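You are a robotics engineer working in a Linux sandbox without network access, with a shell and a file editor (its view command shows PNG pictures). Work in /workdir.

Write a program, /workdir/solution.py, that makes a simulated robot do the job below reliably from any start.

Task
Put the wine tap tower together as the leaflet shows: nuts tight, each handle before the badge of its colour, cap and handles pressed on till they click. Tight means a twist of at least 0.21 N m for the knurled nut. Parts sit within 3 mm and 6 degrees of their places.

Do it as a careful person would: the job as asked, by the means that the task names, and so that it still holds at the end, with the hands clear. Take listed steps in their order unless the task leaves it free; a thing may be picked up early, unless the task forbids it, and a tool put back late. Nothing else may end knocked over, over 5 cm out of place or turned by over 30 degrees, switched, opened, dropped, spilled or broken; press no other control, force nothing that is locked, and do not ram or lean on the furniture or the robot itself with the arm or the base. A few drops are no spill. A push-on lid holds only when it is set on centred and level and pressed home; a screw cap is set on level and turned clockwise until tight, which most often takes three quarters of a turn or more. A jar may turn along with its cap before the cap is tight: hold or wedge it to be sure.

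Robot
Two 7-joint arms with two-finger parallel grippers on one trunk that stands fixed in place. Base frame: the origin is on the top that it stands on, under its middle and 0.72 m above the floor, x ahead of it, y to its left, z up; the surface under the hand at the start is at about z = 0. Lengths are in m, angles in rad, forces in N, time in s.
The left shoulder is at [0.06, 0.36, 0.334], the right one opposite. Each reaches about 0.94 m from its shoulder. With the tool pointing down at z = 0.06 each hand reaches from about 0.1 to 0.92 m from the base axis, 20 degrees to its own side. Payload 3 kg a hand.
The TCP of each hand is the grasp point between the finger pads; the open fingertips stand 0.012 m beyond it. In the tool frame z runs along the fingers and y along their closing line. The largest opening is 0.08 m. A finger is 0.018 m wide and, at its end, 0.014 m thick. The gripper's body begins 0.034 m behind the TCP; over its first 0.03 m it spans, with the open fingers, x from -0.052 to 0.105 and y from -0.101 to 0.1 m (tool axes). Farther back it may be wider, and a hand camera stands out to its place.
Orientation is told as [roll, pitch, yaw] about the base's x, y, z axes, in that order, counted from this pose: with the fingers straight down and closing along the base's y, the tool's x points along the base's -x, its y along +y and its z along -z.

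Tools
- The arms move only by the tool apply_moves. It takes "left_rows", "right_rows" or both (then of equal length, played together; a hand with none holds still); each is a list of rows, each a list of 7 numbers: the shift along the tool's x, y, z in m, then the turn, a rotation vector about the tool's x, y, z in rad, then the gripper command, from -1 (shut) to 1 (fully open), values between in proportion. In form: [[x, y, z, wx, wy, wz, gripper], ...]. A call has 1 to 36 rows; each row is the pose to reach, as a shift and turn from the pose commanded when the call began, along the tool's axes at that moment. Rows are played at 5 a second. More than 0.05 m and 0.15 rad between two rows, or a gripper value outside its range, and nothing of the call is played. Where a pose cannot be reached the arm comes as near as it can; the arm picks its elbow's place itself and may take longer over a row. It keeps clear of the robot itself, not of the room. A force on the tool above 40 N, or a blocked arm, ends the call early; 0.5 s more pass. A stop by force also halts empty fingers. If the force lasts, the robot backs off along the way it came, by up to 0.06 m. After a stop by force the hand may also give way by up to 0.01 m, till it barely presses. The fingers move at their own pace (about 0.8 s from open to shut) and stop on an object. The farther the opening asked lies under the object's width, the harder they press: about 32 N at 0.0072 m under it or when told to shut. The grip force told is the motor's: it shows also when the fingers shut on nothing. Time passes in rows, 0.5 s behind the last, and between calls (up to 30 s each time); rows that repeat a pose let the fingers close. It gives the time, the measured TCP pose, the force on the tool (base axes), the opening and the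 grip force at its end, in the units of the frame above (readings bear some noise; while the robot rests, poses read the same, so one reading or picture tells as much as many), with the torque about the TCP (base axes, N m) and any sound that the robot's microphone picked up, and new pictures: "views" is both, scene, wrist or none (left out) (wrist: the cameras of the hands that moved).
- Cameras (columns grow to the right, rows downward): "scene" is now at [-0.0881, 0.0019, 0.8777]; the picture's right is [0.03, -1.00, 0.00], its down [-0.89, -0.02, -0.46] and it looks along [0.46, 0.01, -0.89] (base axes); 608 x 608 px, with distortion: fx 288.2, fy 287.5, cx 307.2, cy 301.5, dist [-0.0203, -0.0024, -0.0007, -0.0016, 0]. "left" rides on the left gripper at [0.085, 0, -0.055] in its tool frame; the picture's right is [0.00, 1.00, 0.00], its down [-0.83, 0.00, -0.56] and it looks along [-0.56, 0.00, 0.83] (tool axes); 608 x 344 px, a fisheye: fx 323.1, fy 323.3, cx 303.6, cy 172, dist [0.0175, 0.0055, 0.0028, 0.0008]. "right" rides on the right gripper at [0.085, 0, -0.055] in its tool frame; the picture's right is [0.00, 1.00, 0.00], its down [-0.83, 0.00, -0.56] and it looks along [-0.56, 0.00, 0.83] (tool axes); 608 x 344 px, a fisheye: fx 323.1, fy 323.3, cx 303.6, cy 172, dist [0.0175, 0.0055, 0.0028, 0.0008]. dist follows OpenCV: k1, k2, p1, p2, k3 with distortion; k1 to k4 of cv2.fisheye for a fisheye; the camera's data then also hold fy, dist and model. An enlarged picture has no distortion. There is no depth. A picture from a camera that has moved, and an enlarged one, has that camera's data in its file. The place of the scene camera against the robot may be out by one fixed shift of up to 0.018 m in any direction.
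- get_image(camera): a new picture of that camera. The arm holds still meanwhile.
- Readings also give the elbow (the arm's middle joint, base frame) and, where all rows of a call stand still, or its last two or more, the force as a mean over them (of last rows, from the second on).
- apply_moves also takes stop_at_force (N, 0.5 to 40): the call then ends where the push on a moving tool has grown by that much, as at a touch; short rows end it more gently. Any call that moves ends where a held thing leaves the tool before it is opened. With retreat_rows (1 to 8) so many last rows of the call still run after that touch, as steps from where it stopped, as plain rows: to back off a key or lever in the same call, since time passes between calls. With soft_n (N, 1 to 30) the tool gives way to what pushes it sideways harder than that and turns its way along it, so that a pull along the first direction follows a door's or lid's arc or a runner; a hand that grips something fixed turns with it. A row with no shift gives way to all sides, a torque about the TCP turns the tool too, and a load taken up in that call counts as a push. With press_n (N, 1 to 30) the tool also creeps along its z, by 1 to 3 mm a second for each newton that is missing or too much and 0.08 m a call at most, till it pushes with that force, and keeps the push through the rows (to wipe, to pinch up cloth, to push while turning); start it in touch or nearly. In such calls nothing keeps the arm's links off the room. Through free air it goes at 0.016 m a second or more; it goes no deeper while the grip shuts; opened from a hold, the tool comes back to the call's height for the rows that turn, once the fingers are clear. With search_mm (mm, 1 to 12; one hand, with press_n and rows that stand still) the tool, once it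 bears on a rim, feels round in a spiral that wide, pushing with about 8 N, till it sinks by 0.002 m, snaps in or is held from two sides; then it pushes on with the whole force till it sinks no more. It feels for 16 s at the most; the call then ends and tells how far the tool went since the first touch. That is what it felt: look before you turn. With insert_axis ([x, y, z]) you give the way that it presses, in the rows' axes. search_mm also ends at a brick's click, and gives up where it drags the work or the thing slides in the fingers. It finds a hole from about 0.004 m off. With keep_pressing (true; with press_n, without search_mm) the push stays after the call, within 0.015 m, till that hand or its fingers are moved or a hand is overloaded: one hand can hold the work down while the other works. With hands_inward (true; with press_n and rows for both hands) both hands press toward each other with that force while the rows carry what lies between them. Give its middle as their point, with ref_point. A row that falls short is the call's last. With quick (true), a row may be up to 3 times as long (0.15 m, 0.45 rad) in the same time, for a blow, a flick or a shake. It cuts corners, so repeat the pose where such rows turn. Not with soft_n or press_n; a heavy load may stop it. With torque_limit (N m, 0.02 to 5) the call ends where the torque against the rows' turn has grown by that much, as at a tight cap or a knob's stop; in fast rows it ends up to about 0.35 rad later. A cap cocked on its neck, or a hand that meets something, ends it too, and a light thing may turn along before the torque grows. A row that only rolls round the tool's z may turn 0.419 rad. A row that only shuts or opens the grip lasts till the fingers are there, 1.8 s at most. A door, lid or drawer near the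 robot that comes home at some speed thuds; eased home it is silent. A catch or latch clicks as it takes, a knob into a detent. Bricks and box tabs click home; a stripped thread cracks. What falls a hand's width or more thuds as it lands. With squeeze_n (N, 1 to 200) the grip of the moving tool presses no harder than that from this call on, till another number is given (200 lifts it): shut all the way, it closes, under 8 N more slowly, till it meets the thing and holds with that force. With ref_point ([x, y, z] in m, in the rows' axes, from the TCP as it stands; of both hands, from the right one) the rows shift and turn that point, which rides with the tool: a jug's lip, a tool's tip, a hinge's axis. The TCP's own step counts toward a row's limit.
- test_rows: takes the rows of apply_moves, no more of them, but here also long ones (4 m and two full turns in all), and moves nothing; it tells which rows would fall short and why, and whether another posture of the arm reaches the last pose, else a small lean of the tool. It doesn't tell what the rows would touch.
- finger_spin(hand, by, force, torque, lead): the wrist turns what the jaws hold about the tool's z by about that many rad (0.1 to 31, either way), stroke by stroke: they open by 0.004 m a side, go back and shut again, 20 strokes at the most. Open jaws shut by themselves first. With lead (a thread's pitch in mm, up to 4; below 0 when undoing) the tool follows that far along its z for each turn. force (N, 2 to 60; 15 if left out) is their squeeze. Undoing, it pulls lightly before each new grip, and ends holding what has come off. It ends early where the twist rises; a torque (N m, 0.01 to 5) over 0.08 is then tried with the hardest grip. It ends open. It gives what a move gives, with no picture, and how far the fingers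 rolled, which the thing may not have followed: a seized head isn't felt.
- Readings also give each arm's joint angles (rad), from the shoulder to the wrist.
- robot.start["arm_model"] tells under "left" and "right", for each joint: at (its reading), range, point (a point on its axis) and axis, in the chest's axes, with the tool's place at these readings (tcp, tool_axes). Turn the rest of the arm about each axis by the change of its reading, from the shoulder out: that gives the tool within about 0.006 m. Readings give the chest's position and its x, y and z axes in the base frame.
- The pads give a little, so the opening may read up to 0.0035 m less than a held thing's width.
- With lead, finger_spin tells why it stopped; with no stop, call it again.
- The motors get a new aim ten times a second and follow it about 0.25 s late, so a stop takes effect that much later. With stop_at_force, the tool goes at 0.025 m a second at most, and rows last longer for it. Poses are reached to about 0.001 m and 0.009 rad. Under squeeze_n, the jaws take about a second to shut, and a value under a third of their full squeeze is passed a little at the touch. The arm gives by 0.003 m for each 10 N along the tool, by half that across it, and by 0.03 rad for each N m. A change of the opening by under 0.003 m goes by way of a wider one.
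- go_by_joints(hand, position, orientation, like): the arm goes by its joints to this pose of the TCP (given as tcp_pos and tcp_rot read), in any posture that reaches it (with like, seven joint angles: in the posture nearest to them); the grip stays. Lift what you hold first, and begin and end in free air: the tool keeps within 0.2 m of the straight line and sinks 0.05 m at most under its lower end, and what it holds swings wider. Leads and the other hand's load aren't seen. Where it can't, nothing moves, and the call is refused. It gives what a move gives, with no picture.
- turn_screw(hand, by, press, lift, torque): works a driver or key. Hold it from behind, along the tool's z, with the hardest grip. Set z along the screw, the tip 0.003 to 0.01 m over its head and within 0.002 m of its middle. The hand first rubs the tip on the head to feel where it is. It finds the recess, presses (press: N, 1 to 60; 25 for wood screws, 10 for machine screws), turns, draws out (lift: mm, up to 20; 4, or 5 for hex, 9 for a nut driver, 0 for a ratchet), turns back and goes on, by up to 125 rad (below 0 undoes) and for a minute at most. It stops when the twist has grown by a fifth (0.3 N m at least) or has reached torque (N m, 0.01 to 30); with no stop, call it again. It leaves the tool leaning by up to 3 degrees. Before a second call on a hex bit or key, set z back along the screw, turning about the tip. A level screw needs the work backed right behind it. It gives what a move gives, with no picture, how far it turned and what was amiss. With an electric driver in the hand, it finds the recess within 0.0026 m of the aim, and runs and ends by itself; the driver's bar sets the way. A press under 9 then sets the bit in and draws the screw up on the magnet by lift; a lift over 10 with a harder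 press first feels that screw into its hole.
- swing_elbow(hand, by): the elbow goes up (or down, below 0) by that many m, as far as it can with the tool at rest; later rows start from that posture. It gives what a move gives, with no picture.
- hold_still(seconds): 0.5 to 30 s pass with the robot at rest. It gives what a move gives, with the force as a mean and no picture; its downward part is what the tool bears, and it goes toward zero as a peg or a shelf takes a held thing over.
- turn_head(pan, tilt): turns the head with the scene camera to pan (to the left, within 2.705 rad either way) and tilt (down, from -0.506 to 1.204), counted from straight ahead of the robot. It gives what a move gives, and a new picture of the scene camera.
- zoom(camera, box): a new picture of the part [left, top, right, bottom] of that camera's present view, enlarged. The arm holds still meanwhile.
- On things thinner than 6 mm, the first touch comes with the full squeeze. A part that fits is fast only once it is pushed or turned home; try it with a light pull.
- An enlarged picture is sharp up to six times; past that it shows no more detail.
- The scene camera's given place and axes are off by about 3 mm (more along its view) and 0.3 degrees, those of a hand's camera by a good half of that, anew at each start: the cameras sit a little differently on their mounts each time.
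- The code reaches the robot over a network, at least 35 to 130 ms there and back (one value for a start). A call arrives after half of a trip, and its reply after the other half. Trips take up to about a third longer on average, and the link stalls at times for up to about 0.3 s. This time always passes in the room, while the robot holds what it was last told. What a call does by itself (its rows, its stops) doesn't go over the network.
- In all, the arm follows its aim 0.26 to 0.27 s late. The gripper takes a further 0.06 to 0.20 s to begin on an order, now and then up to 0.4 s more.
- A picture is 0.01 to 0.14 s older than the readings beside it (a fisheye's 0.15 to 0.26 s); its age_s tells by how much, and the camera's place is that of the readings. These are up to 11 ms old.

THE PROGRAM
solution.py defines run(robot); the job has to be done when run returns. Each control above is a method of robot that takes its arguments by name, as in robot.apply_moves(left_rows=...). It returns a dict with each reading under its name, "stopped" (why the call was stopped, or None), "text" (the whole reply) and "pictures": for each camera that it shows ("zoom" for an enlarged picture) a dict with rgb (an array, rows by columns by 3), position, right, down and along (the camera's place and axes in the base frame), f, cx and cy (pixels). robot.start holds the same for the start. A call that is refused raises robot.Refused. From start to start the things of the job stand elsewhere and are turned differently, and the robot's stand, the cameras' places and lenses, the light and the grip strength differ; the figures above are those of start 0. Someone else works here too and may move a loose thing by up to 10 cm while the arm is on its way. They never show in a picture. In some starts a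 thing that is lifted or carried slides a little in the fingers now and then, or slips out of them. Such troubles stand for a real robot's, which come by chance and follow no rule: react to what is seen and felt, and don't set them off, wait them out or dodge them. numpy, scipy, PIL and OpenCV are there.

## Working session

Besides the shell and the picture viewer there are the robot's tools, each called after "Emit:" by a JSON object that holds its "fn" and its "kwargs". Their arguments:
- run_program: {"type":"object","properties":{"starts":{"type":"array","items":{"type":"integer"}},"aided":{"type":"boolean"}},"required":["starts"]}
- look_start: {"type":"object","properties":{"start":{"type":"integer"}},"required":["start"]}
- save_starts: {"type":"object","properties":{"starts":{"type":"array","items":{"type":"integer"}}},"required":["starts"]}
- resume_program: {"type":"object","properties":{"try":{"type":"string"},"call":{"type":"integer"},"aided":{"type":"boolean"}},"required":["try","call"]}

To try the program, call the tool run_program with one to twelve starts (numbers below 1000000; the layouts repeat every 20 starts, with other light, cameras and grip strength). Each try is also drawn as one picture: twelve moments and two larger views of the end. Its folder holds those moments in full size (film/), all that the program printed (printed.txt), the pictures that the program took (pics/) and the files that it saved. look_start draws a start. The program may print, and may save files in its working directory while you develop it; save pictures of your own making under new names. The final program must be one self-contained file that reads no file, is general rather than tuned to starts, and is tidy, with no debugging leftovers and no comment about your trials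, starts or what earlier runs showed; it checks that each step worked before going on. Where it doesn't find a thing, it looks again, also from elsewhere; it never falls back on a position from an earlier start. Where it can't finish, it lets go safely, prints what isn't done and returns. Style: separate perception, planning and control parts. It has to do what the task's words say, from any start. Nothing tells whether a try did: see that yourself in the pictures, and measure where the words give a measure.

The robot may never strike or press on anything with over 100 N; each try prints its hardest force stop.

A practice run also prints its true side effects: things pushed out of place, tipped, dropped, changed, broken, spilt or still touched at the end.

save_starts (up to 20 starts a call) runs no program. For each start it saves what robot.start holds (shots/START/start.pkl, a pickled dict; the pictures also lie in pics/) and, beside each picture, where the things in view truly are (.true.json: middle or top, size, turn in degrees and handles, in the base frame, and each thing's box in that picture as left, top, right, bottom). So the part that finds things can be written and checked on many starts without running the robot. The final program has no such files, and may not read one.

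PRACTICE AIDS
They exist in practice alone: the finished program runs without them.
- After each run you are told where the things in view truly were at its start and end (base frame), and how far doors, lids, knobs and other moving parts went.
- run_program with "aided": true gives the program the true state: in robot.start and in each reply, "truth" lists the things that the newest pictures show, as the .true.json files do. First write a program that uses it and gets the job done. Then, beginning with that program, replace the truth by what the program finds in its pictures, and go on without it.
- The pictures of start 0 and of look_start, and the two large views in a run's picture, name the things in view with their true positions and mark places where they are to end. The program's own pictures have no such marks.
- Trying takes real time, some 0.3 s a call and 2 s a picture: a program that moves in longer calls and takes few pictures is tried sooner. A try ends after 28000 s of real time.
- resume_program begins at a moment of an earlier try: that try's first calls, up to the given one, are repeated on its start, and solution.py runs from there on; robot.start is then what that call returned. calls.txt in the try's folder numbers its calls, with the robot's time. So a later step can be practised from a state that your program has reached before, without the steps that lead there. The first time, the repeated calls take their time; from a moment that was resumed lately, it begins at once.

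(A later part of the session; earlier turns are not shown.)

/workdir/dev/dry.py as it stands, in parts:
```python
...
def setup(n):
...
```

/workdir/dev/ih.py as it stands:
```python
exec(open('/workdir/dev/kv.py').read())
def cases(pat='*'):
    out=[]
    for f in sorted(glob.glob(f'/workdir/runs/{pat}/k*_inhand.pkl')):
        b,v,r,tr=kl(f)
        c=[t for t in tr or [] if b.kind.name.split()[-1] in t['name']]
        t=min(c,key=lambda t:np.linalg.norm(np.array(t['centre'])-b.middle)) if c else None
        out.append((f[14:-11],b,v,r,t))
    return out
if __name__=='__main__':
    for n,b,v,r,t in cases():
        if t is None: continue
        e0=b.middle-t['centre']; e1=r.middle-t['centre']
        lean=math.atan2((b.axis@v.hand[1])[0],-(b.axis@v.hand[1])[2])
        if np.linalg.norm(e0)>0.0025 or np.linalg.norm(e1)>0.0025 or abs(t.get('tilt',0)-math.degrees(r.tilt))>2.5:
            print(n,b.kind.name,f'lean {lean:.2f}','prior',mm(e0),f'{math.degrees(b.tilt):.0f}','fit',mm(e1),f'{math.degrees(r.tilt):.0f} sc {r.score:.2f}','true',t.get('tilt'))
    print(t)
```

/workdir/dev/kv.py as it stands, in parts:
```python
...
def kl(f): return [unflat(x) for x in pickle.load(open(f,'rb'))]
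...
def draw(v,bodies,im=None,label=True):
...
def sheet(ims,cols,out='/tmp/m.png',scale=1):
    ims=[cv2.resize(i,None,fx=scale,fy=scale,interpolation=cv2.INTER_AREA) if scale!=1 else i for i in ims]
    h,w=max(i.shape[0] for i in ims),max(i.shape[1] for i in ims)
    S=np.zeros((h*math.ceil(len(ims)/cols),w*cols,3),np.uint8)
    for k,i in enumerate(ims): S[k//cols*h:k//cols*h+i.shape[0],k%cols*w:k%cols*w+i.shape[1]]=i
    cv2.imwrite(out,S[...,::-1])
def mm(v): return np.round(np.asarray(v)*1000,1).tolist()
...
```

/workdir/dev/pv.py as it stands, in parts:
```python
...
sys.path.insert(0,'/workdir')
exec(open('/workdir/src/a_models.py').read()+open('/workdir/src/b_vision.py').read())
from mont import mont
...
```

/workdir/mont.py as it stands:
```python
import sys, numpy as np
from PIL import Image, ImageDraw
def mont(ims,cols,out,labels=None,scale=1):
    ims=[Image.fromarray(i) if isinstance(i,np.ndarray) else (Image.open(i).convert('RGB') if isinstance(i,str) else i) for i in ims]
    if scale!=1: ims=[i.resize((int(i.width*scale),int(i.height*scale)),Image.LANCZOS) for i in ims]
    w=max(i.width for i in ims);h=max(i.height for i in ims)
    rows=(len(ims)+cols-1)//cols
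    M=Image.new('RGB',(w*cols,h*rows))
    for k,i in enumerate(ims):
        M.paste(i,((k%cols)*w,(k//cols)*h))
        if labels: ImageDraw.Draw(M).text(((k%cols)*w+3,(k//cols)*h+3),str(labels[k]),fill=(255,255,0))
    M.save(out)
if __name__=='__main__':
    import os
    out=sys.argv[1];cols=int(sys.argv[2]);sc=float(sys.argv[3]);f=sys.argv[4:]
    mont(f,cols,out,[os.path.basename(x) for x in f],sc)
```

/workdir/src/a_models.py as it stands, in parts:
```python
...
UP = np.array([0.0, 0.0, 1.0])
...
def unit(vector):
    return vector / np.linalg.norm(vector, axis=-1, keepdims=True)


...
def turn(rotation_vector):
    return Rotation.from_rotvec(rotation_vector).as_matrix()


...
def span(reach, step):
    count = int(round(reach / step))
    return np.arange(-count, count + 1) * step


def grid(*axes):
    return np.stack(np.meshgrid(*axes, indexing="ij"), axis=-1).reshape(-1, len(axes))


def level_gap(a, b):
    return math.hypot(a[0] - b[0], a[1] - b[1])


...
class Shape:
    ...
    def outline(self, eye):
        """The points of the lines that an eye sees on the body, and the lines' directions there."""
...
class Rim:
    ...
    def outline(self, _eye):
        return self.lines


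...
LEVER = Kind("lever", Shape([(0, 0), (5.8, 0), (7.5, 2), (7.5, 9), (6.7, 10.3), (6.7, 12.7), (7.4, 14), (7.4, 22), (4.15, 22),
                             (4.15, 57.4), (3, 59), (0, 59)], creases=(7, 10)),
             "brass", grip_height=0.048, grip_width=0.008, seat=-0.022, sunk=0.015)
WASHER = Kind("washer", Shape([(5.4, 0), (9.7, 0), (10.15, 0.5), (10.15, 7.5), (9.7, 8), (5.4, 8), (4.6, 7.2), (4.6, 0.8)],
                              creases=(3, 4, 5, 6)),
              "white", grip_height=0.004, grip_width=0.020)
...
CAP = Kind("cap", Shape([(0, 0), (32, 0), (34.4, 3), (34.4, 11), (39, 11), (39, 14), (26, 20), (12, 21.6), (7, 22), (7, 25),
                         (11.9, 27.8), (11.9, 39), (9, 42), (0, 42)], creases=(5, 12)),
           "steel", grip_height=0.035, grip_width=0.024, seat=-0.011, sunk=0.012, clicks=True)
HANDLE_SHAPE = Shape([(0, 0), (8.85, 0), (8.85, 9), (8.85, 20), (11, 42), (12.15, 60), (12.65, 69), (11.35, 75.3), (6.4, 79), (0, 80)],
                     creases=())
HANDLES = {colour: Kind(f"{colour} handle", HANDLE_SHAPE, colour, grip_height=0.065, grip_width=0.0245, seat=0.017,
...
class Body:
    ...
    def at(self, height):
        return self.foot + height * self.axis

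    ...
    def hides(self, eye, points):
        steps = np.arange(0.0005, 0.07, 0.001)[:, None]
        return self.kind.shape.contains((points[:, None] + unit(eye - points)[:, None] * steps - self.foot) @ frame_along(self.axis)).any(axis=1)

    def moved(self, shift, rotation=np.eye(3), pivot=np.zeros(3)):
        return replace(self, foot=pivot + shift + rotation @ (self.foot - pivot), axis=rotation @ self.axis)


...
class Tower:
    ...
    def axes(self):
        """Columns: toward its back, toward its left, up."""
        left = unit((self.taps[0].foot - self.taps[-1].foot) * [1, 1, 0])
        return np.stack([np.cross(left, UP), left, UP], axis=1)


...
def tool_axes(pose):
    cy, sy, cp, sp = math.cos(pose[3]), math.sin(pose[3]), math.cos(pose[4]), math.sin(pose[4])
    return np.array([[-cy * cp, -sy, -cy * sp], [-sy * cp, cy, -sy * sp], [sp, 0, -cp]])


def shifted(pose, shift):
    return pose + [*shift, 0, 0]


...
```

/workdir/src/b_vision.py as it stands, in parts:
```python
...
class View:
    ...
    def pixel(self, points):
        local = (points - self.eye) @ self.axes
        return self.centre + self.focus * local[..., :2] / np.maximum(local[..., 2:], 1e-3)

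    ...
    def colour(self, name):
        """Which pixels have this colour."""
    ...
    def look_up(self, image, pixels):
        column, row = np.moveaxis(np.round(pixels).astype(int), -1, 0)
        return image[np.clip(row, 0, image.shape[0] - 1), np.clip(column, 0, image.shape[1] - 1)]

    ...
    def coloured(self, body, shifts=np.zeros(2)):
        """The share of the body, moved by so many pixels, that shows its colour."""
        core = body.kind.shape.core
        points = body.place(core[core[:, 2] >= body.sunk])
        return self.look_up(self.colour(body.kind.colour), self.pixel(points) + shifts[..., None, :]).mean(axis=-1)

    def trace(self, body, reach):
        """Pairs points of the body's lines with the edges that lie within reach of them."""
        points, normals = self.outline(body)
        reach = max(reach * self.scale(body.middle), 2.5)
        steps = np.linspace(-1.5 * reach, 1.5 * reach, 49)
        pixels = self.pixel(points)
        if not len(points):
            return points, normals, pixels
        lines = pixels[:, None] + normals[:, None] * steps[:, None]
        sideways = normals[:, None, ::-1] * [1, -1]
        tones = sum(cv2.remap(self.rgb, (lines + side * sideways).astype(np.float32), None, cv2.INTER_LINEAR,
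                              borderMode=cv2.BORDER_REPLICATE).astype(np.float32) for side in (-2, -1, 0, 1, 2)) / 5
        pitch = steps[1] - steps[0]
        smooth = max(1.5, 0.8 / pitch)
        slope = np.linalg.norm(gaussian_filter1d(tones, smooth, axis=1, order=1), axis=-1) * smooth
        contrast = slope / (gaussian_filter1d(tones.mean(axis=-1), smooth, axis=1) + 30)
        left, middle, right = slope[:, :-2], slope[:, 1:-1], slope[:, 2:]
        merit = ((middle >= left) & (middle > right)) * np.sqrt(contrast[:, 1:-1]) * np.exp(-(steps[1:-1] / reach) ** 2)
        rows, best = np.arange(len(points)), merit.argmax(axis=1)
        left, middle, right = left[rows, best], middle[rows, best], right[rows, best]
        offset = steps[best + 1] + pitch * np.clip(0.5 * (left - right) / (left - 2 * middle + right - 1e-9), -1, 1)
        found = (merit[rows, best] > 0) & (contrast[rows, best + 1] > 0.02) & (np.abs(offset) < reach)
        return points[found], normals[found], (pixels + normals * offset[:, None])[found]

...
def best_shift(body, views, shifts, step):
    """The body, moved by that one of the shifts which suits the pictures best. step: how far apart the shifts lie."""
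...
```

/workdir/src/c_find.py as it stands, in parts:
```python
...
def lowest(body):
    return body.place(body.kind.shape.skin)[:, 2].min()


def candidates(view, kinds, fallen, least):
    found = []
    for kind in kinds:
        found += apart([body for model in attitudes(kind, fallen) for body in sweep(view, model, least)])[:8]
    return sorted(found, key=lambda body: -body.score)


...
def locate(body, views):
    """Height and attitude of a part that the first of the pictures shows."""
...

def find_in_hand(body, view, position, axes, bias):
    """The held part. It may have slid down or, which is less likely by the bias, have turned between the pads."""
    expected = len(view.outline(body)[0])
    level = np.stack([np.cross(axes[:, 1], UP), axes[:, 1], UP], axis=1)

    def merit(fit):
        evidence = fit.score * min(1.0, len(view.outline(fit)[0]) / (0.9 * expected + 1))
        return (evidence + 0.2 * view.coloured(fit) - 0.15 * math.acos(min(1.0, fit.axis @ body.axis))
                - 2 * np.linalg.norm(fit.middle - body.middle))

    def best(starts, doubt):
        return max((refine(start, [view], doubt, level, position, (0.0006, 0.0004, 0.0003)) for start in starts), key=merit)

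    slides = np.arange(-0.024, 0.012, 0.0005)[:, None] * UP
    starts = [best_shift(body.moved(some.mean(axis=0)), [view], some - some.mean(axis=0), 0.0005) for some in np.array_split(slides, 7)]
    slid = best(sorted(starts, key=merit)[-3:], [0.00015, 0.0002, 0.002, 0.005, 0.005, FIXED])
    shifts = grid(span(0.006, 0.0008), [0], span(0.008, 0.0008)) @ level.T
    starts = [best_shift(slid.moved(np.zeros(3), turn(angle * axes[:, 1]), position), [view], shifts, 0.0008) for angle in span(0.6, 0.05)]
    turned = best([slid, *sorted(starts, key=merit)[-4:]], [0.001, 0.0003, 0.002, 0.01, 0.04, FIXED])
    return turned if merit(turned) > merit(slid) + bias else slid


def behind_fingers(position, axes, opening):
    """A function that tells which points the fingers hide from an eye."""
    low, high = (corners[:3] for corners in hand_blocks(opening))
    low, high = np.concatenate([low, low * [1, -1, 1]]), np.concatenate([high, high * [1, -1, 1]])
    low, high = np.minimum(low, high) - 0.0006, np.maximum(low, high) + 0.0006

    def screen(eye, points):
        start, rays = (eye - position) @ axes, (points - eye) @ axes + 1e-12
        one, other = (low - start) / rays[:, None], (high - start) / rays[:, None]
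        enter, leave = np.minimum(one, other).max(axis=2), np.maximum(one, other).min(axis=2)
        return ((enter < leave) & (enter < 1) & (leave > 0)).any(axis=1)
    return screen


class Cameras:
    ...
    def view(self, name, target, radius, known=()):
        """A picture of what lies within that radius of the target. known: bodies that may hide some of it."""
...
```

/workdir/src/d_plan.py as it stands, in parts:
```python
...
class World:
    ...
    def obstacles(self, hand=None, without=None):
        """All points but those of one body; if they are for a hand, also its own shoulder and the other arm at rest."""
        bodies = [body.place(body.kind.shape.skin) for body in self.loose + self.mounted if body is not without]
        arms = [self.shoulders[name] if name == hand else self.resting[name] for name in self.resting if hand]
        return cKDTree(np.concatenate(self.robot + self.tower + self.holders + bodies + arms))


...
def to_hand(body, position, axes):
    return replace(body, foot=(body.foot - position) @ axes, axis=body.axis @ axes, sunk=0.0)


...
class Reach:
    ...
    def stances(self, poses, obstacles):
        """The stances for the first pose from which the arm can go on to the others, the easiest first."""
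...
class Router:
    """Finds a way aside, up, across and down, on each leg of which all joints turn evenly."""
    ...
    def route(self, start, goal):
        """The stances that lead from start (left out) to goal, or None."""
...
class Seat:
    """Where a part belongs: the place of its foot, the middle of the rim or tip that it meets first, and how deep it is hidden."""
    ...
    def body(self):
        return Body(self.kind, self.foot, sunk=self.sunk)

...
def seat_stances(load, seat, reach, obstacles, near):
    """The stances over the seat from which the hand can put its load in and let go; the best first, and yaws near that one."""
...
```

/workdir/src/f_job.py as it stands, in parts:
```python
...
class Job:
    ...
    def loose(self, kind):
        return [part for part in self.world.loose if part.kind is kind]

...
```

```bash
cd /workdir && python3 - <<'E'
s=open('src/c_find.py').read()
a=s.index("def find_in_hand("); b=s.index("def behind_fingers")
s=s[:a]+'''def find_in_hand(body, view, position, axes, bias):
    """The held part. It may have slid down or, which is less likely by the bias, have turned between the pads."""
    expected = len(view.outline(body)[0])
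    level = np.stack([np.cross(axes[:, 1], UP), axes[:, 1], UP], axis=1)

    def merit(fit):
        evidence = fit.score * min(1.0, len(view.outline(fit)[0]) / (0.85 * expected + 1))
        return (evidence + 0.2 * view.coloured(fit) - 0.4 * view.spill(fit) - 0.15 * math.acos(min(1.0, fit.axis @ body.axis))
                - 5 * np.linalg.norm(fit.at(body.kind.grip_height) - body.at(body.kind.grip_height)))

    def best(starts, *spans):
        return max((best_shift(start, [view], grid(*spans) @ level.T, 0.0005) for start in starts), key=merit)

    fine = span(0.0006, 0.0003)
    slid = best((body.moved(-drop * UP) for drop in np.arange(-0.006, 0.025, 0.001)), fine, fine, span(0.0005, 0.00025))
    if slid.score + bias > 0.8:
        return slid
    turned = best((start.moved(np.zeros(3), turn(angle * axes[:, 1]), position) for angle in span(0.6, 0.04) for start in (body, slid)),
                  span(0.002, 0.0004), fine[::2], span(0.003, 0.0005))
    return turned if merit(turned) > merit(slid) + bias / 3 else slid


'''+s[b:]
open('src/c_find.py','w').write(s)
s=open('src/b_vision.py').read()
s=s.replace('''    def trace(self, body, reach):''','''    def spill(self, body):
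        """The share of a thin band round the body that shows its colour, too."""
        points, normals = self.outline(body)
        aside = 0.0012 * normals @ self.axes[:, :2].T
        band = np.concatenate([points + aside, points - aside])[::3]
        band = band[~body.hides(self.eye, band + 0.02 * unit(band - self.eye))]
        return self.look_up(self.colour(body.kind.colour), self.pixel(band)).sum() / (len(band) + 1)

    def trace(self, body, reach):''')
open('src/b_vision.py','w').write(s)
s=open('src/a_models.py').read()
s=s.replace("""(6.4, 79), (0, 80)],
                     creases=())""","""(6.4, 79), (0, 80)],
                     creases=(2,))""")
open('src/a_models.py','w').write(s)
E
cat > dev/ih4.py <<'E'
__name__='x'
exec(open('/workdir/dev/ih.py').read())
C=cases()
bias=float(sys.argv[1]); T=0
for n,b,v,r0,t in C:
    if t is None: t=dict(centre=b.middle,tilt=0)
    t0=time.process_time()
    r=find_in_hand(b,v,*v.hand[:2],bias); T+=time.process_time()-t0
    e0=b.middle-t['centre']; e1=r.middle-t['centre']
    if np.linalg.norm(e1)>0.0025 or abs(t.get('tilt',0)-math.degrees(r.tilt))>2.5 or np.linalg.norm(e0)>0.003 or r.score<0.55:
        print(n,b.kind.name,'prior',mm(e0),f'{math.degrees(b.tilt):.0f}','fit',mm(e1),f'{math.degrees(r.tilt):.0f} sc {r.score:.2f}','true',t.get('tilt'))
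print(T/len(C))
E
(OMP_NUM_THREADS=1 python3 dev/ih4.py 0.3 > /tmp/a.txt & OMP_NUM_THREADS=1 python3 dev/ih4.py 0.0 > /tmp/b.txt; wait); echo bias .3; awk '{print}' /tmp/a.txt | cut -c1-110; echo bias 0; cut -c1-110 /tmp/b.txt
```

```text
bias .3
025_start0/k0149 lever prior [-0.1, -0.3, 14.9] 0 fit [0.5, 0.0, -1.1] 0 sc 0.63 true 0
025_start0/k0155 lever prior [-3.1, 0.6, 4.9] 0 fit [-3.7, 0.6, 5.1] 0 sc 0.52 true 8
025_start0/k0197 washer prior [0.2, -0.2, 1.6] 0 fit [-0.4, 0.4, 6.1] 0 sc 0.50 true 30
025_start0/k0430 washer prior [-2.2, -1.0, 2.4] 0 fit [-1.2, 0.3, -0.0] 7 sc 0.75 true 9
025_start0/k0433 washer prior [-0.2, 0.8, -2.3] 0 fit [0.1, 1.4, -2.8] 0 sc 0.71 true 2
025_start0/k0473 washer prior [-1.0, 0.4, 0.5] 1 fit [-1.2, 0.9, 2.5] 1 sc 0.69 true 1
026_start2/k0134 lever prior [3.1, -0.1, -5.3] 1 fit [2.5, -0.7, -4.5] 1 sc 0.66 true 3
026_start2/k0291 lever prior [3.3, -1.0, -2.8] 1 fit [3.9, -1.3, -3.3] 1 sc 0.65 true 1
028_start0/k0285 lever prior [-0.8, 0.2, 5.5] 0 fit [-0.8, 0.5, 5.0] 0 sc 0.65 true 8
028_start0/k0296 lever prior [-1.9, -0.1, 5.6] 0 fit [-1.7, 0.3, 1.1] 0 sc 0.68 true 5
028_start0/k0299 lever prior [-0.7, 0.3, 0.1] 0 fit [-1.3, 0.3, 2.6] 0 sc 0.73 true 2
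028_start0/k0302 lever prior [-0.6, 0.8, 4.6] 0 fit [-0.7, 1.1, 4.1] 0 sc 0.68 true 7
028_start0/k0317 lever prior [-4.1, -0.1, 3.2] 0 fit [-3.1, 0.1, 4.1] 2 sc 0.71 true 0
028_start0/k0390 lever prior [1.4, 2.4, -2.7] 0 fit [1.4, 1.8, -2.2] 0 sc 0.84 true 3
028_start1/k0116 lever prior [0.0, -0.2, 4.5] 0 fit [0.0, -0.2, 4.0] 0 sc 0.71 true 8
028_start1/k0127 lever prior [-0.9, 0.1, 4.9] 1 fit [-1.5, 0.4, 3.4] 1 sc 0.55 true 5
028_start1/k0142 lever prior [-1.9, 0.8, 5.7] 0 fit [-2.5, 0.8, 6.2] 0 sc 0.70 true 4
028_start13/k0258 lever prior [0.7, 0.2, 4.3] 0 fit [1.1, -0.0, 3.5] 0 sc 0.68 true 8
028_start13/k0268 lever prior [-1.1, 0.4, 3.7] 0 fit [-1.7, 0.2, 4.4] 0 sc 0.67 true 3
028_start2/k0121 lever prior [5.0, -0.1, -5.4] 0 fit [5.6, -0.1, -6.6] 0 sc 0.65 true 3
028_start2/k0246 lever prior [4.5, -0.1, -5.4] 0 fit [5.1, -0.4, -5.9] 0 sc 0.63 true 3
028_start2/k0304 lever prior [1.2, 0.8, -2.4] 0 fit [1.9, 1.0, -2.7] 0 sc 0.77 true 3
028_start2/k0702 green handle prior [-0.2, -1.6, 3.9] 0 fit [0.4, -1.3, 2.4] 0 sc 0.68 true 6
028_start2/k0785 red handle prior [3.7, 1.8, -3.2] 0 fit [3.2, 1.2, -3.7] 0 sc 0.63 true 3
028_start5/k0129 lever prior [-0.2, -0.7, 4.5] 0 fit [0.1, -0.7, 4.5] 0 sc 0.71 true 9
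028_start5/k0141 lever prior [-1.4, -0.3, 5.5] 0 fit [-2.0, -0.3, 5.5] 0 sc 0.61 true 5
028_start5/k0151 lever prior [-3.2, -0.2, 6.6] 1 fit [-2.6, -0.2, 5.1] 1 sc 0.71 true 4
028_start5/k0154 lever prior [0.4, -0.4, 5.4] 0 fit [-0.2, -0.4, 5.1] 0 sc 0.76 true 7
0.5154074897801423
bias 0
025_start0/k0149 lever prior [-0.1, -0.3, 14.9] 0 fit [-1.5, -0.0, 0.9] 0 sc 0.65 true 0
025_start0/k0155 lever prior [-3.1, 0.6, 4.9] 0 fit [-0.2, 0.0, 2.4] 9 sc 0.55 true 8
025_start0/k0197 washer prior [0.2, -0.2, 1.6] 0 fit [2.5, -0.2, 2.1] 5 sc 0.39 true 30
025_start0/k0430 washer prior [-2.2, -1.0, 2.4] 0 fit [-1.2, 0.3, -0.0] 7 sc 0.75 true 9
025_start0/k0473 washer prior [-1.0, 0.4, 0.5] 1 fit [-1.2, 0.9, 2.5] 1 sc 0.69 true 1
026_start1/k0300 lever prior [0.2, 0.3, -0.4] 0 fit [2.0, 0.3, -1.6] 0 sc 0.76 true 0
026_start2/k0134 lever prior [3.1, -0.1, -5.3] 1 fit [2.1, -0.7, -2.6] 5 sc 0.71 true 3
026_start2/k0291 lever prior [3.3, -1.0, -2.8] 1 fit [2.3, -1.3, -2.3] 1 sc 0.70 true 1
026_start2/k0373 washer prior [-0.1, -0.1, 0.5] 0 fit [2.2, -0.7, -1.0] 2 sc 0.72 true 0
028_start0/k0285 lever prior [-0.8, 0.2, 5.5] 0 fit [-2.3, -0.1, 3.8] 4 sc 0.64 true 8
028_start0/k0296 lever prior [-1.9, -0.1, 5.6] 0 fit [-2.1, 0.2, 3.3] 2 sc 0.74 true 5
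028_start0/k0302 lever prior [-0.6, 0.8, 4.6] 0 fit [-2.4, 0.7, 3.8] 4 sc 0.66 true 7
028_start0/k0317 lever prior [-4.1, -0.1, 3.2] 0 fit [-3.1, 0.1, 4.1] 2 sc 0.71 true 0
028_start0/k0387 lever prior [0.4, 0.5, 0.6] 0 fit [1.0, 2.5, -3.9] 0 sc 0.75 true 0
028_start0/k0390 lever prior [1.4, 2.4, -2.7] 0 fit [1.4, 1.8, -2.2] 0 sc 0.84 true 3
028_start1/k0116 lever prior [0.0, -0.2, 4.5] 0 fit [-0.7, -0.2, 1.4] 7 sc 0.69 true 8
028_start1/k0127 lever prior [-0.9, 0.1, 4.9] 1 fit [-1.5, 0.1, 3.5] 2 sc 0.69 true 5
028_start1/k0142 lever prior [-1.9, 0.8, 5.7] 0 fit [-1.3, 0.8, 2.8] 2 sc 0.74 true 4
028_start13/k0258 lever prior [0.7, 0.2, 4.3] 0 fit [-1.0, -0.7, 2.1] 7 sc 0.69 true 8
028_start13/k0268 lever prior [-1.1, 0.4, 3.7] 0 fit [-2.3, 0.1, 4.7] 0 sc 0.69 true 3
028_start2/k0121 lever prior [5.0, -0.1, -5.4] 0 fit [5.1, -0.1, -5.4] 2 sc 0.65 true 3
028_start2/k0246 lever prior [4.5, -0.1, -5.4] 0 fit [3.9, -0.7, -4.6] 2 sc 0.69 true 3
028_start2/k0699 green handle prior [-0.2, 0.1, -1.4] 0 fit [1.0, 0.5, -2.4] 0 sc 0.73 true 0
028_start2/k0702 green handle prior [-0.2, -1.6, 3.9] 0 fit [0.4, -1.3, 2.4] 0 sc 0.68 true 6
028_start2/k0782 red handle prior [0.1, -1.1, -1.7] 0 fit [1.6, -0.4, -2.7] 0 sc 0.65 true 1
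028_start2/k0785 red handle prior [3.7, 1.8, -3.2] 0 fit [2.8, 1.1, -4.7] 5 sc 0.72 true 3
028_start5/k0126 lever prior [-0.1, -0.4, -0.8] 0 fit [1.6, -0.7, -2.3] 0 sc 0.67 true 0
028_start5/k0129 lever prior [-0.2, -0.7, 4.5] 0 fit [0.1, -0.7, 4.5] 0 sc 0.71 true 9
028_start5/k0141 lever prior [-1.4, -0.3, 5.5] 0 fit [-2.8, -0.3, 7.0] 0 sc 0.69 true 5
028_start5/k0151 lever prior [-3.2, -0.2, 6.6] 1 fit [-2.6, -0.2, 5.1] 1 sc 0.71 true 4
028_start5/k0154 lever prior [0.4, -0.4, 5.4] 0 fit [-0.9, -0.4, 3.4] 5 sc 0.72 true 7
1.2428976518085117
```

```bash
cd /workdir && sed -n '408,426p' runs/028_start13/calls.txt | cut -c1-330; sed -n 1,60p dev/dry.py
```

```text
408 741.7 s go_by_joints
409 744.4 s go_by_joints
410 745.6 s go_by_joints
411 745.7 s test_rows
412 746.7 s apply_moves
413 746.8 s zoom
414 748.1 s apply_moves
415 750.5 s apply_moves
416 751.3 s apply_moves
417 752.3 s apply_moves
418 754.5 s apply_moves
419 757.3 s go_by_joints
420 762.2 s apply_moves
421 763.2 s apply_moves
422 764.8 s apply_moves
423 766.3 s go_by_joints
424 769.7 s go_by_joints
425 771.8 s go_by_joints
"""offline: plan all steps on a layout with true positions"""
import sys,pickle,glob,time,json
exec(''.join(open(f).read() for f in sorted(glob.glob('/workdir/src/[a-f]_*.py'))))
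np.set_printoptions(precision=2,suppress=True,linewidth=220)
class Fake:
    class Refused(Exception): pass
    def __init__(s,n): s.start=pickle.load(open(f'/workdir/shots/{n}/start.pkl','rb')); s.t=0; s.legs=0; s.q={h:np.array(s.start[h+'_joint angles']) for h in('left','right')}
    def go_by_joints(s,hand,position,orientation,like):
        s.t+=1+1.5*np.abs(like-s.q[hand]).max(); s.legs+=1; s.q[hand]=np.array(like)
        return {'stopped':None,hand+'_tcp_pos':position,hand+'_tcp_rot':orientation,hand+'_joint angles':like}
def kind_of(n):
    for k,v in (('lever',LEVER),('washer',WASHER),('nut',NUT)):
        if k in n: return v
    return HANDLES[n.split()[0]] if 'handle' in n else None
def setup(n):
    rb=Fake(n); job=Job(rb)
    tr=json.load(open(glob.glob(f'/workdir/shots/{n}/pics/*scene.true.json')[0])); tr=tr if isinstance(tr,list) else tr['things']
    job.tower=Tower([Body(TAP,np.array([0.334,y,0.204])) for y in (0.182,0.094,0.006,-0.082)],Body(COLUMN,np.array([0.434,0.05,0.232])),list(COLOURS))
    job.world.set_tower(job.tower)
    for t in tr:
        k=kind_of(t['name'])
        if k:
            b=Body(k,np.array(t['centre'])-UP*k.shape.height/2,sunk=k.sunk,score=1)
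            if t.get('tilt',0)>10:
                peg=np.array([0.264,min((0.292,0.344,0.396,0.448),key=lambda y:abs(y-b.foot[1])),b.foot[2]]); h=unit(b.foot-peg); a=math.radians(t['tilt'])
                b=tilted(b,h*math.sin(a)+UP*math.cos(a))
            job.world.loose.append(b)
    job.world.loose.append(Body(CAP,np.array([0.402,-0.25,0.009]),sunk=CAP.sunk,score=1))
    job.world.add_holders(job.tower)
    for a in job.arms.values(): job.rest(a); a.link.readings[a.name+'_width']=0.03; a.opening=0.03
    return rb,job
def dry_mount(job,rb,seat,verbose=True):
    t=time.time(); t0,l0=rb.t,rb.legs
    g=job.choose(seat); tc=time.time()-t; arm=job.use(g.hand); arm.opening=opening_for(seat.kind); arm.link.readings[arm.name+'_width']=seat.kind.grip_width
    st=arm.reach.stances([g.above,g.pose],job.world.obstacles())[0]
    job.go(arm,g.above,g.pose); q=arm.stance.joints; job.world.loose.remove(g.part); arm.load=g.load
    room=room_at([g.pose],opening_for(seat.kind),job.world.obstacles())
    assert job.reach_any(arm,seat_stances(arm.load,seat,arm.reach,job.world.obstacles(arm.name),arm.pose[3])[:4])
    if verbose: print(f'{seat.kind.name:13s} {g.hand:5s}',np.round(g.pose[:2],3),g.pose[3:],f'cost {g.cost:.2f} strain {st.strain:.2f} room {room*1000:.0f}',q,'seat',arm.pose[3:],f'legs {rb.legs-l0} T {rb.t-t0:.0f} cpu {tc:.1f} {time.time()-t:.1f}')
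    arm.load=None; b=seat.body; job.world.mounted.append(b); 
    up=arm.reach.stance_like(shifted(arm.pose,0.03*UP),arm.stance); arm.go_by_joints(up)
    return b
if __name__=='__main__':
  for n in map(int,sys.argv[1:]):
    rb,job=setup(n); print('layout',n,len(job.world.loose),len(job.world.obstacles().data))
    job.mount=lambda seat:dry_mount(job,rb,seat)
    def tighten(nut):
        arm=job.active; f,s=stroke_range(nut.tip-0.006*UP,opening_for(NUT)+0.002,arm.reach,job.world.obstacles(without=nut))
        job.go(arm,*(np.array([*(nut.tip+r*UP),y,0.]) for r,y in((0.04,f),(0,f),(0,f-s)))); print('     stroke %.1f %.1f'%(f,s),arm.stance.joints)
    job.tighten=tighten
    for name,fit in job.steps():
        try: fit()
        except Trouble as e: print(name,e); break
```

```bash
cd /workdir && cat > /tmp/t.py <<'E'
__name__='x'
exec(open('/workdir/dev/dry.py').read())
rb,job=setup(13)
arm=job.arms['left']; R=arm.reach
print(R.limits)
part=min(job.loose(WASHER),key=lambda p:level_gap(p.foot,[0.297,0.445]))
for b in list(job.world.loose):
    if b.kind in (LEVER,WASHER,CAP) and b is not part: job.world.loose.remove(b)
pose=np.array([0.297,0.445,0.02,0.891,0.1]); above=shifted(pose,0.036*UP)
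ob=job.world.obstacles('left',without=part)
S=R.stances([above,pose],ob)
for s in S: print(s.joints,s.strain)
load=to_hand(part,pose[:3],tool_axes(pose))
seat=Seat(WASHER,np.array([0.334,-0.082,0.204]),np.array([0.334,-0.082,0.241]))
E=seat_stances(load,seat,R,ob,0.891)
rt=Router(R,0.02,ob,load).route(S[0],E[0])
for s in rt: print(s.pose,s.joints)
for d in (0,0.002,0.004): print(len(R.stances([shifted(pose,[0,d,0.04]),shifted(pose,[0,d,0])],ob)))
E
python3 /tmp/t.py
```

```text
[[-2.86  2.86]
 [-1.73  1.73]
 [-2.86  2.86]
 [ 0.1   3.04]
 [-2.86  2.86]
 [-0.58  3.12]
 [-3.65  2.08]]
[ 1.43  0.54 -1.37  2.97  1.39  0.62 -0.4 ] 0.8337225169860144
[ 1.35  0.34 -1.35  2.98  1.24  0.43 -0.33] 0.8543729918050057
[0.3  0.45 0.06 0.89 0.4 ] [ 1.18  0.59 -1.35  2.84  1.09  0.96 -0.35]
[0.3  0.45 0.25 0.89 0.4 ] [ 0.1  -0.72 -0.58  2.83 -0.16  1.29  0.67]
[ 0.33 -0.08  0.28  0.89  0.1 ] [ 1.38 -0.04 -0.39  2.26  0.1   0.89  1.82]
2
2
2
```

```bash
cd /workdir && grep -v '^\s*$' runs/028_start2/printed.txt | cut -c1-165 | sed -n '/done: the washer of tap 4/,$p' | grep -v "again\|feel False" | head -90
```

```text
done: the washer of tap 4
[ 427  765.7] choose left nut [ 0.24  -0.246  0.031 -0.4    0.1  ] cost 1.97 6.4s
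[ 444  797.3]   inhand nut [334.0, 92.4, 280.5] tilt 0.4 sc 0.67 | err [-0.0, -0.6, -0.5] ttilt 0 d [-0.0, -0.4, -0.1]
[ 452  810.7]   feel True tcp [334.4, 93.8, 224.9] foot [333.9, 93.5, 201.1] F [0.5, 0.2, 0.0] w 0.0307
[ 456  814.4]   mounted nut [334.0, 93.4, 211.8] tilt 0.5 sc 0.79 | err [0.0, -0.6, -0.2] ttilt 0 d [-0.2, -0.1, -0.2]
[ 456  814.4]   strokes [0.78 2.4 ]
[ 499  890.7]   roll 0.16 True lim 0.11 total 19.4 T 0.05 [(0.206, -100.0)]
[ 504  899.5]   roll 0.26 True lim 0.32 total 19.7 T -0.21 [(0.206, -105.0)]
[ 508  907.0]   roll 0.28 True lim 0.33 total 19.9 T -0.15 [(0.206, -106.0)]
[ 512  910.7]   mounted nut [333.7, 93.0, 206.5] tilt 0.2 sc 0.72 | err [-0.3, -1.0, 0.5] ttilt 0 d [-0.6, -0.5, 0.5]
done: the nut of tap 2
[ 512  910.7] choose left nut [ 0.244 -0.299  0.031 -0.2    0.1  ] cost 1.95 5.0s
[ 535  946.1]   inhand nut [333.7, 4.7, 280.9] tilt 0.4 sc 0.76 | err [0.7, -0.3, -0.1] ttilt 0 d [0.1, -0.5, 0.1]
[ 538  955.2]   feel True tcp [334.9, 6.0, 224.5] foot [334.3, 5.5, 201.3] F [0.2, 0.1, 0.7] w 0.0309
[ 542  958.9]   mounted nut [334.1, 5.2, 212.1] tilt 0.5 sc 0.80 | err [0.1, -0.8, 0.1] ttilt 0 d [0.1, -0.2, 0.1]
[ 542  958.9]   strokes [0.84 1.6 ]
[ 593 1044.8]   roll 1.41 True lim 0.11 total 19.1 T -0.04 [(0.206, -78.0)]
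[ 601 1054.5]   roll 0.08 True lim 0.32 total 19.2 T -0.01 [(0.206, -83.0)]
[ 605 1058.6]   roll 0.01 True lim 0.32 total 19.2 T 0.0 [(0.206, -84.0)]
[ 609 1062.4]   mounted nut [334.4, 5.5, 205.7] tilt 0.4 sc 0.64 | err [0.4, -0.5, -0.3] ttilt 0 d [0.4, 0.1, -0.3]
done: the nut of tap 3
[ 609 1062.4] choose left nut [ 0.24  -0.356  0.029  0.6    0.3  ] cost 2.14 2.6s
[ 624 1088.6]   inhand nut [334.0, -83.9, 279.8] tilt 0.2 sc 0.68 | err [0.0, -0.9, -0.2] ttilt 0 d [0.5, -0.6, 0.6]
[ 627 1097.3]   feel True tcp [334.3, -82.0, 223.9] foot [333.9, -82.8, 201.7] F [-0.4, -0.2, -0.3] w 0.0315
[ 631 1101.0]   mounted nut [334.0, -82.6, 212.1] tilt 0.3 sc 0.73 | err [-0.0, -0.6, 0.1] ttilt 0 d [0.0, 0.1, 0.1]
[ 631 1101.0]   strokes [0.74 2.9 ]
[ 670 1171.5]   roll 1.94 True lim 0.11 total 19.4 T -0.03 [(0.206, -113.0)]
[ 674 1178.2]   roll 0.12 True lim 0.35 total 19.5 T -0.15 [(0.206, -119.0)]
[ 679 1183.0]   roll 0.00 True lim 0.32 total 19.5 T -0.01 [(0.206, -120.0)]
[ 683 1186.7]   mounted nut [334.0, -82.4, 205.7] tilt 0.5 sc 0.65 | err [0.0, -0.4, -0.3] ttilt 0 d [0.0, 0.4, -0.3]
done: the nut of tap 4
[ 683 1186.7] choose right green handle [ 0.324 -0.296  0.073  0.8    0.3  ] cost 1.38 4.7s
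[ 699 1216.7]   inhand green handle [334.2, 179.8, 313.1] tilt 6.0 sc 0.65 | err [-0.8, -1.2, 3.1] ttilt 0 d [2.4, 1.7, 4.8]
[ 702 1220.9]   inhand green handle [334.7, 181.5, 308.6] tilt 0.2 sc 0.68 | err [-0.3, -1.5, 3.6] ttilt 6 d [-0.1, -0.0, -0.3]
[ 704 1225.1]   feel True tcp [337.5, 184.6, 307.1] foot [334.5, 181.2, 244.7] F [0.0, -0.4, 1.1] w 0.0238
[ 705 1230.0]   press 4 {'search_mm': 3} foot [336.7, 182.8, 228.1] F [0.2, 0.0, 0.1]
[ 706 1231.2]   feel True tcp [338.7, 186.1, 288.5] foot [336.5, 183.0, 226.1] F [-0.6, -0.2, -0.1] w 0.0238
[ 707 1232.9]    > heard: snap
[ 707 1232.9]   press 4 {'search_mm': 5} foot [336.4, 183.1, 224.8] F [-0.7, -0.6, 0.6]
[ 708 1234.4]   press 12 {} foot [336.4, 183.1, 224.3] F [-2.8, -5.5, 11.7]
[ 712 1238.9]   mounted green handle [334.0, 181.2, 259.2] tilt 0.1 sc 0.78 | err [-0.0, -0.8, -1.8] ttilt 0 d [-0.1, -0.1, -1.8]
done: the handle of tap 1
[ 712 1238.9] choose right yellow handle [ 0.324 -0.192  0.074  1.     0.1  ] cost 1.14 3.6s
[ 730 1268.7]   inhand yellow handle [334.5, 92.7, 310.4] tilt 0.4 sc 0.70 | err [-0.5, -1.3, 0.4] ttilt 0 d [0.6, -0.3, 0.9]
[ 732 1274.8]    > heard: snap
[ 732 1274.8]   feel True tcp [334.5, 93.1, 287.5] foot [334.2, 92.8, 221.7] F [-0.7, 0.8, -1.3] w 0.0241
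[ 733 1276.2]   press 12 {} foot [335.1, 93.3, 221.4] F [0.2, -1.0, 11.6]
[ 737 1280.9]   mounted yellow handle [334.7, 93.0, 261.5] tilt 0.7 sc 0.79 | err [-0.3, -1.0, 0.5] ttilt 0 d [0.3, 0.0, 0.5]
done: the handle of tap 2
[ 737 1280.9] choose right pink handle [ 0.325 -0.348  0.073  0.     0.4  ] cost 1.25 3.7s
[ 755 1309.1]   inhand pink handle [334.6, 4.5, 309.2] tilt 0.6 sc 0.70 | err [-0.4, -0.5, 0.2] ttilt 0 d [0.9, -0.6, -0.3]
[ 759 1317.2]    > heard: snap
[ 759 1317.2]   feel True tcp [334.5, 6.4, 289.4] foot [333.9, 5.4, 221.7] F [0.1, -0.5, -1.0] w 0.0242
[ 760 1318.6]   press 12 {} foot [334.2, 5.7, 221.4] F [-0.4, -2.2, 11.5]
[ 764 1323.4]   mounted pink handle [334.4, 5.8, 261.0] tilt 0.1 sc 0.76 | err [0.4, -0.2, -0.0] ttilt 0 d [0.4, 0.4, -0.0]
done: the handle of tap 3
[ 764 1323.4] choose right red handle [ 0.324 -0.244  0.073  0.4    0.3  ] cost 1.04 5.1s
[ 782 1352.0]   inhand red handle [337.6, -81.4, 306.1] tilt 2.5 sc 0.68 | err [3.6, 0.6, -3.9] ttilt 1 d [5.1, 2.4, -2.2]
[ 785 1356.2]   inhand red handle [333.4, -83.3, 307.8] tilt 0.7 sc 0.71 | err [3.4, 1.7, -4.2] ttilt 3 d [-0.6, -0.0, -1.0]
[ 787 1361.2]   feel True tcp [332.7, -84.8, 307.5] foot [334.5, -83.6, 236.5] F [-0.5, 0.6, 0.4] w 0.0238
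[ 788 1373.9]    > heard: snap
[ 788 1373.9]   press 4 {'search_mm': 3} foot [338.7, -81.3, 216.8] F [-0.2, 0.8, 0.5]
[ 789 1375.3]   press 12 {} foot [339.1, -80.8, 216.8] F [-2.4, -0.6, 13.2]
[ 793 1379.6]   mounted red handle [334.2, -82.7, 259.5] tilt 0.3 sc 0.73 | err [0.2, -0.7, -1.5] ttilt 0 d [0.3, 0.1, -1.5]
done: the handle of tap 4
[ 794 1383.0] END cpu 265
```

View /workdir/runs/028_start2/film.png

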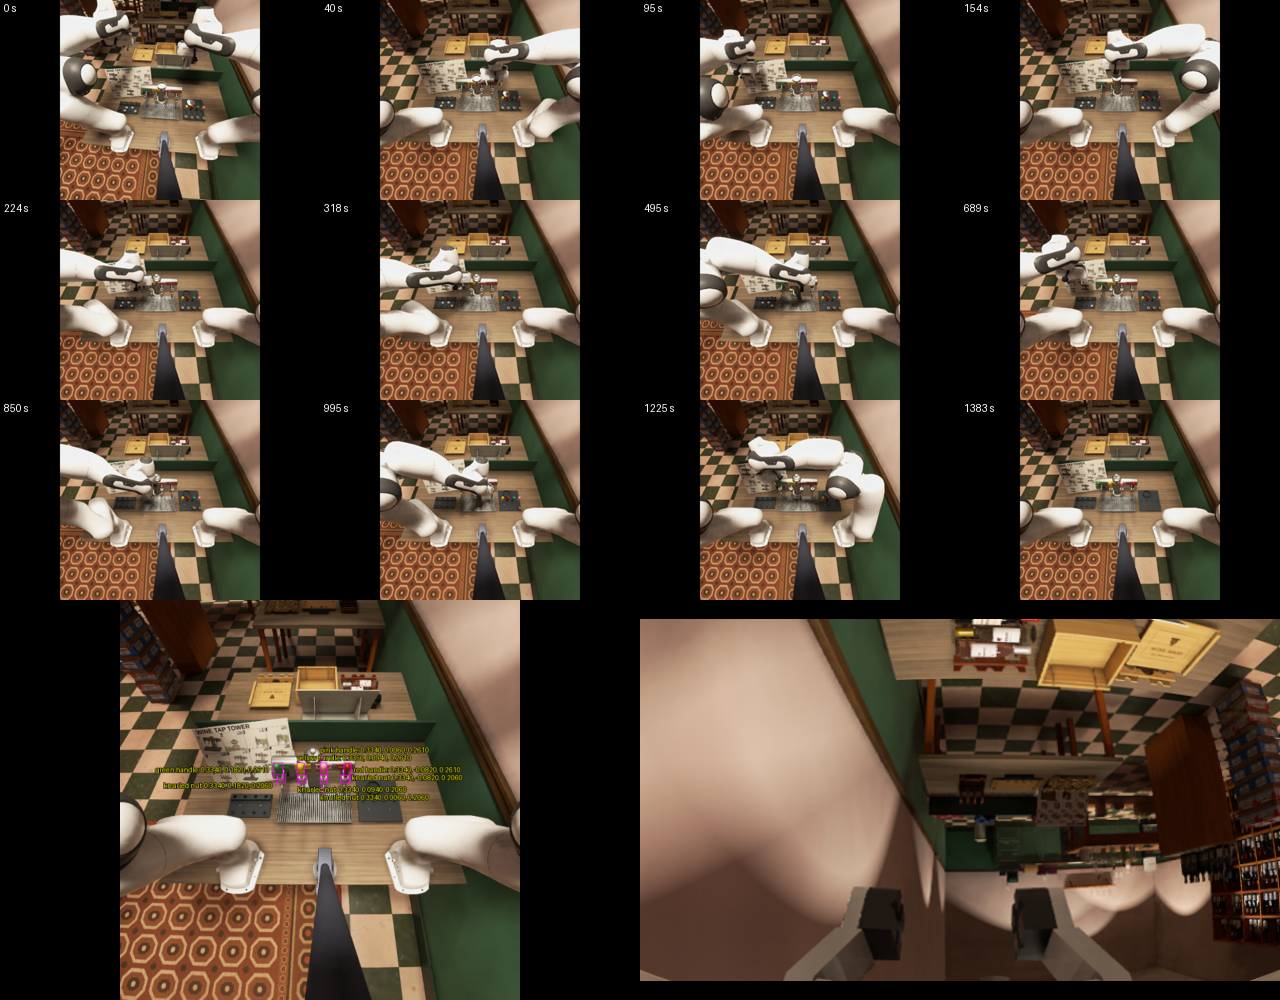

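```bash
cd /workdir && ls runs/028_start0/k0{339,414}*; cat > /tmp/t.py <<'E'
exec(open('/workdir/dev/kv.py').read())
views,found,tr=kl('/workdir/runs/028_start0/k0414_surveyF.pkl')
print([t for t in tr if 'lever' in t['name'] and t['centre'][2]<0.1])
t=time.time()
c=candidates(views[0],[LEVER],True,0.45)
print(time.time()-t)
for b in c:
    l=locate(b,views); print(mm(b.middle),b.axis,round(b.score,2),'->',mm(l.middle),l.axis,round(l.score,2),[round(v.coloured(l),2) for v in views],lowest(l))
v2,f2,tr=kl('/workdir/runs/028_start7/k0369_surveyF.pkl')
sheet([draw(views[0],c[:2]),views[1].rgb,draw(v2[0],f2),draw(v2[1],f2)],2)
print([v.eye for v in v2])
E
python3 /tmp/t.py
```

```text
runs/028_start0/k0339_survey.pkl
runs/028_start0/k0339_surveyF.pkl
runs/028_start0/k0414_survey.pkl
runs/028_start0/k0414_surveyF.pkl
[{'name': 'brass lever', 'centre': [0.297, 0.388, 0.019], 'size': [0.015, 0.015, 0.059], 'yaw': 24.0, 'tilt': 83, 'foot_top_z': [0.008, 0.029]}]
3.7883105278015137
[296.2, 387.1, 15.5] [-0.3827  0.9239  0.    ] 0.66 -> [295.7, 387.8, 18.3] [-0.4096  0.9059  0.1078] 0.73 [np.float64(0.97), np.float64(0.98)] 0.007835161651340225
[array([0.2737, 0.3859, 0.4085]), array([0.3233, 0.4353, 0.4089])]
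```

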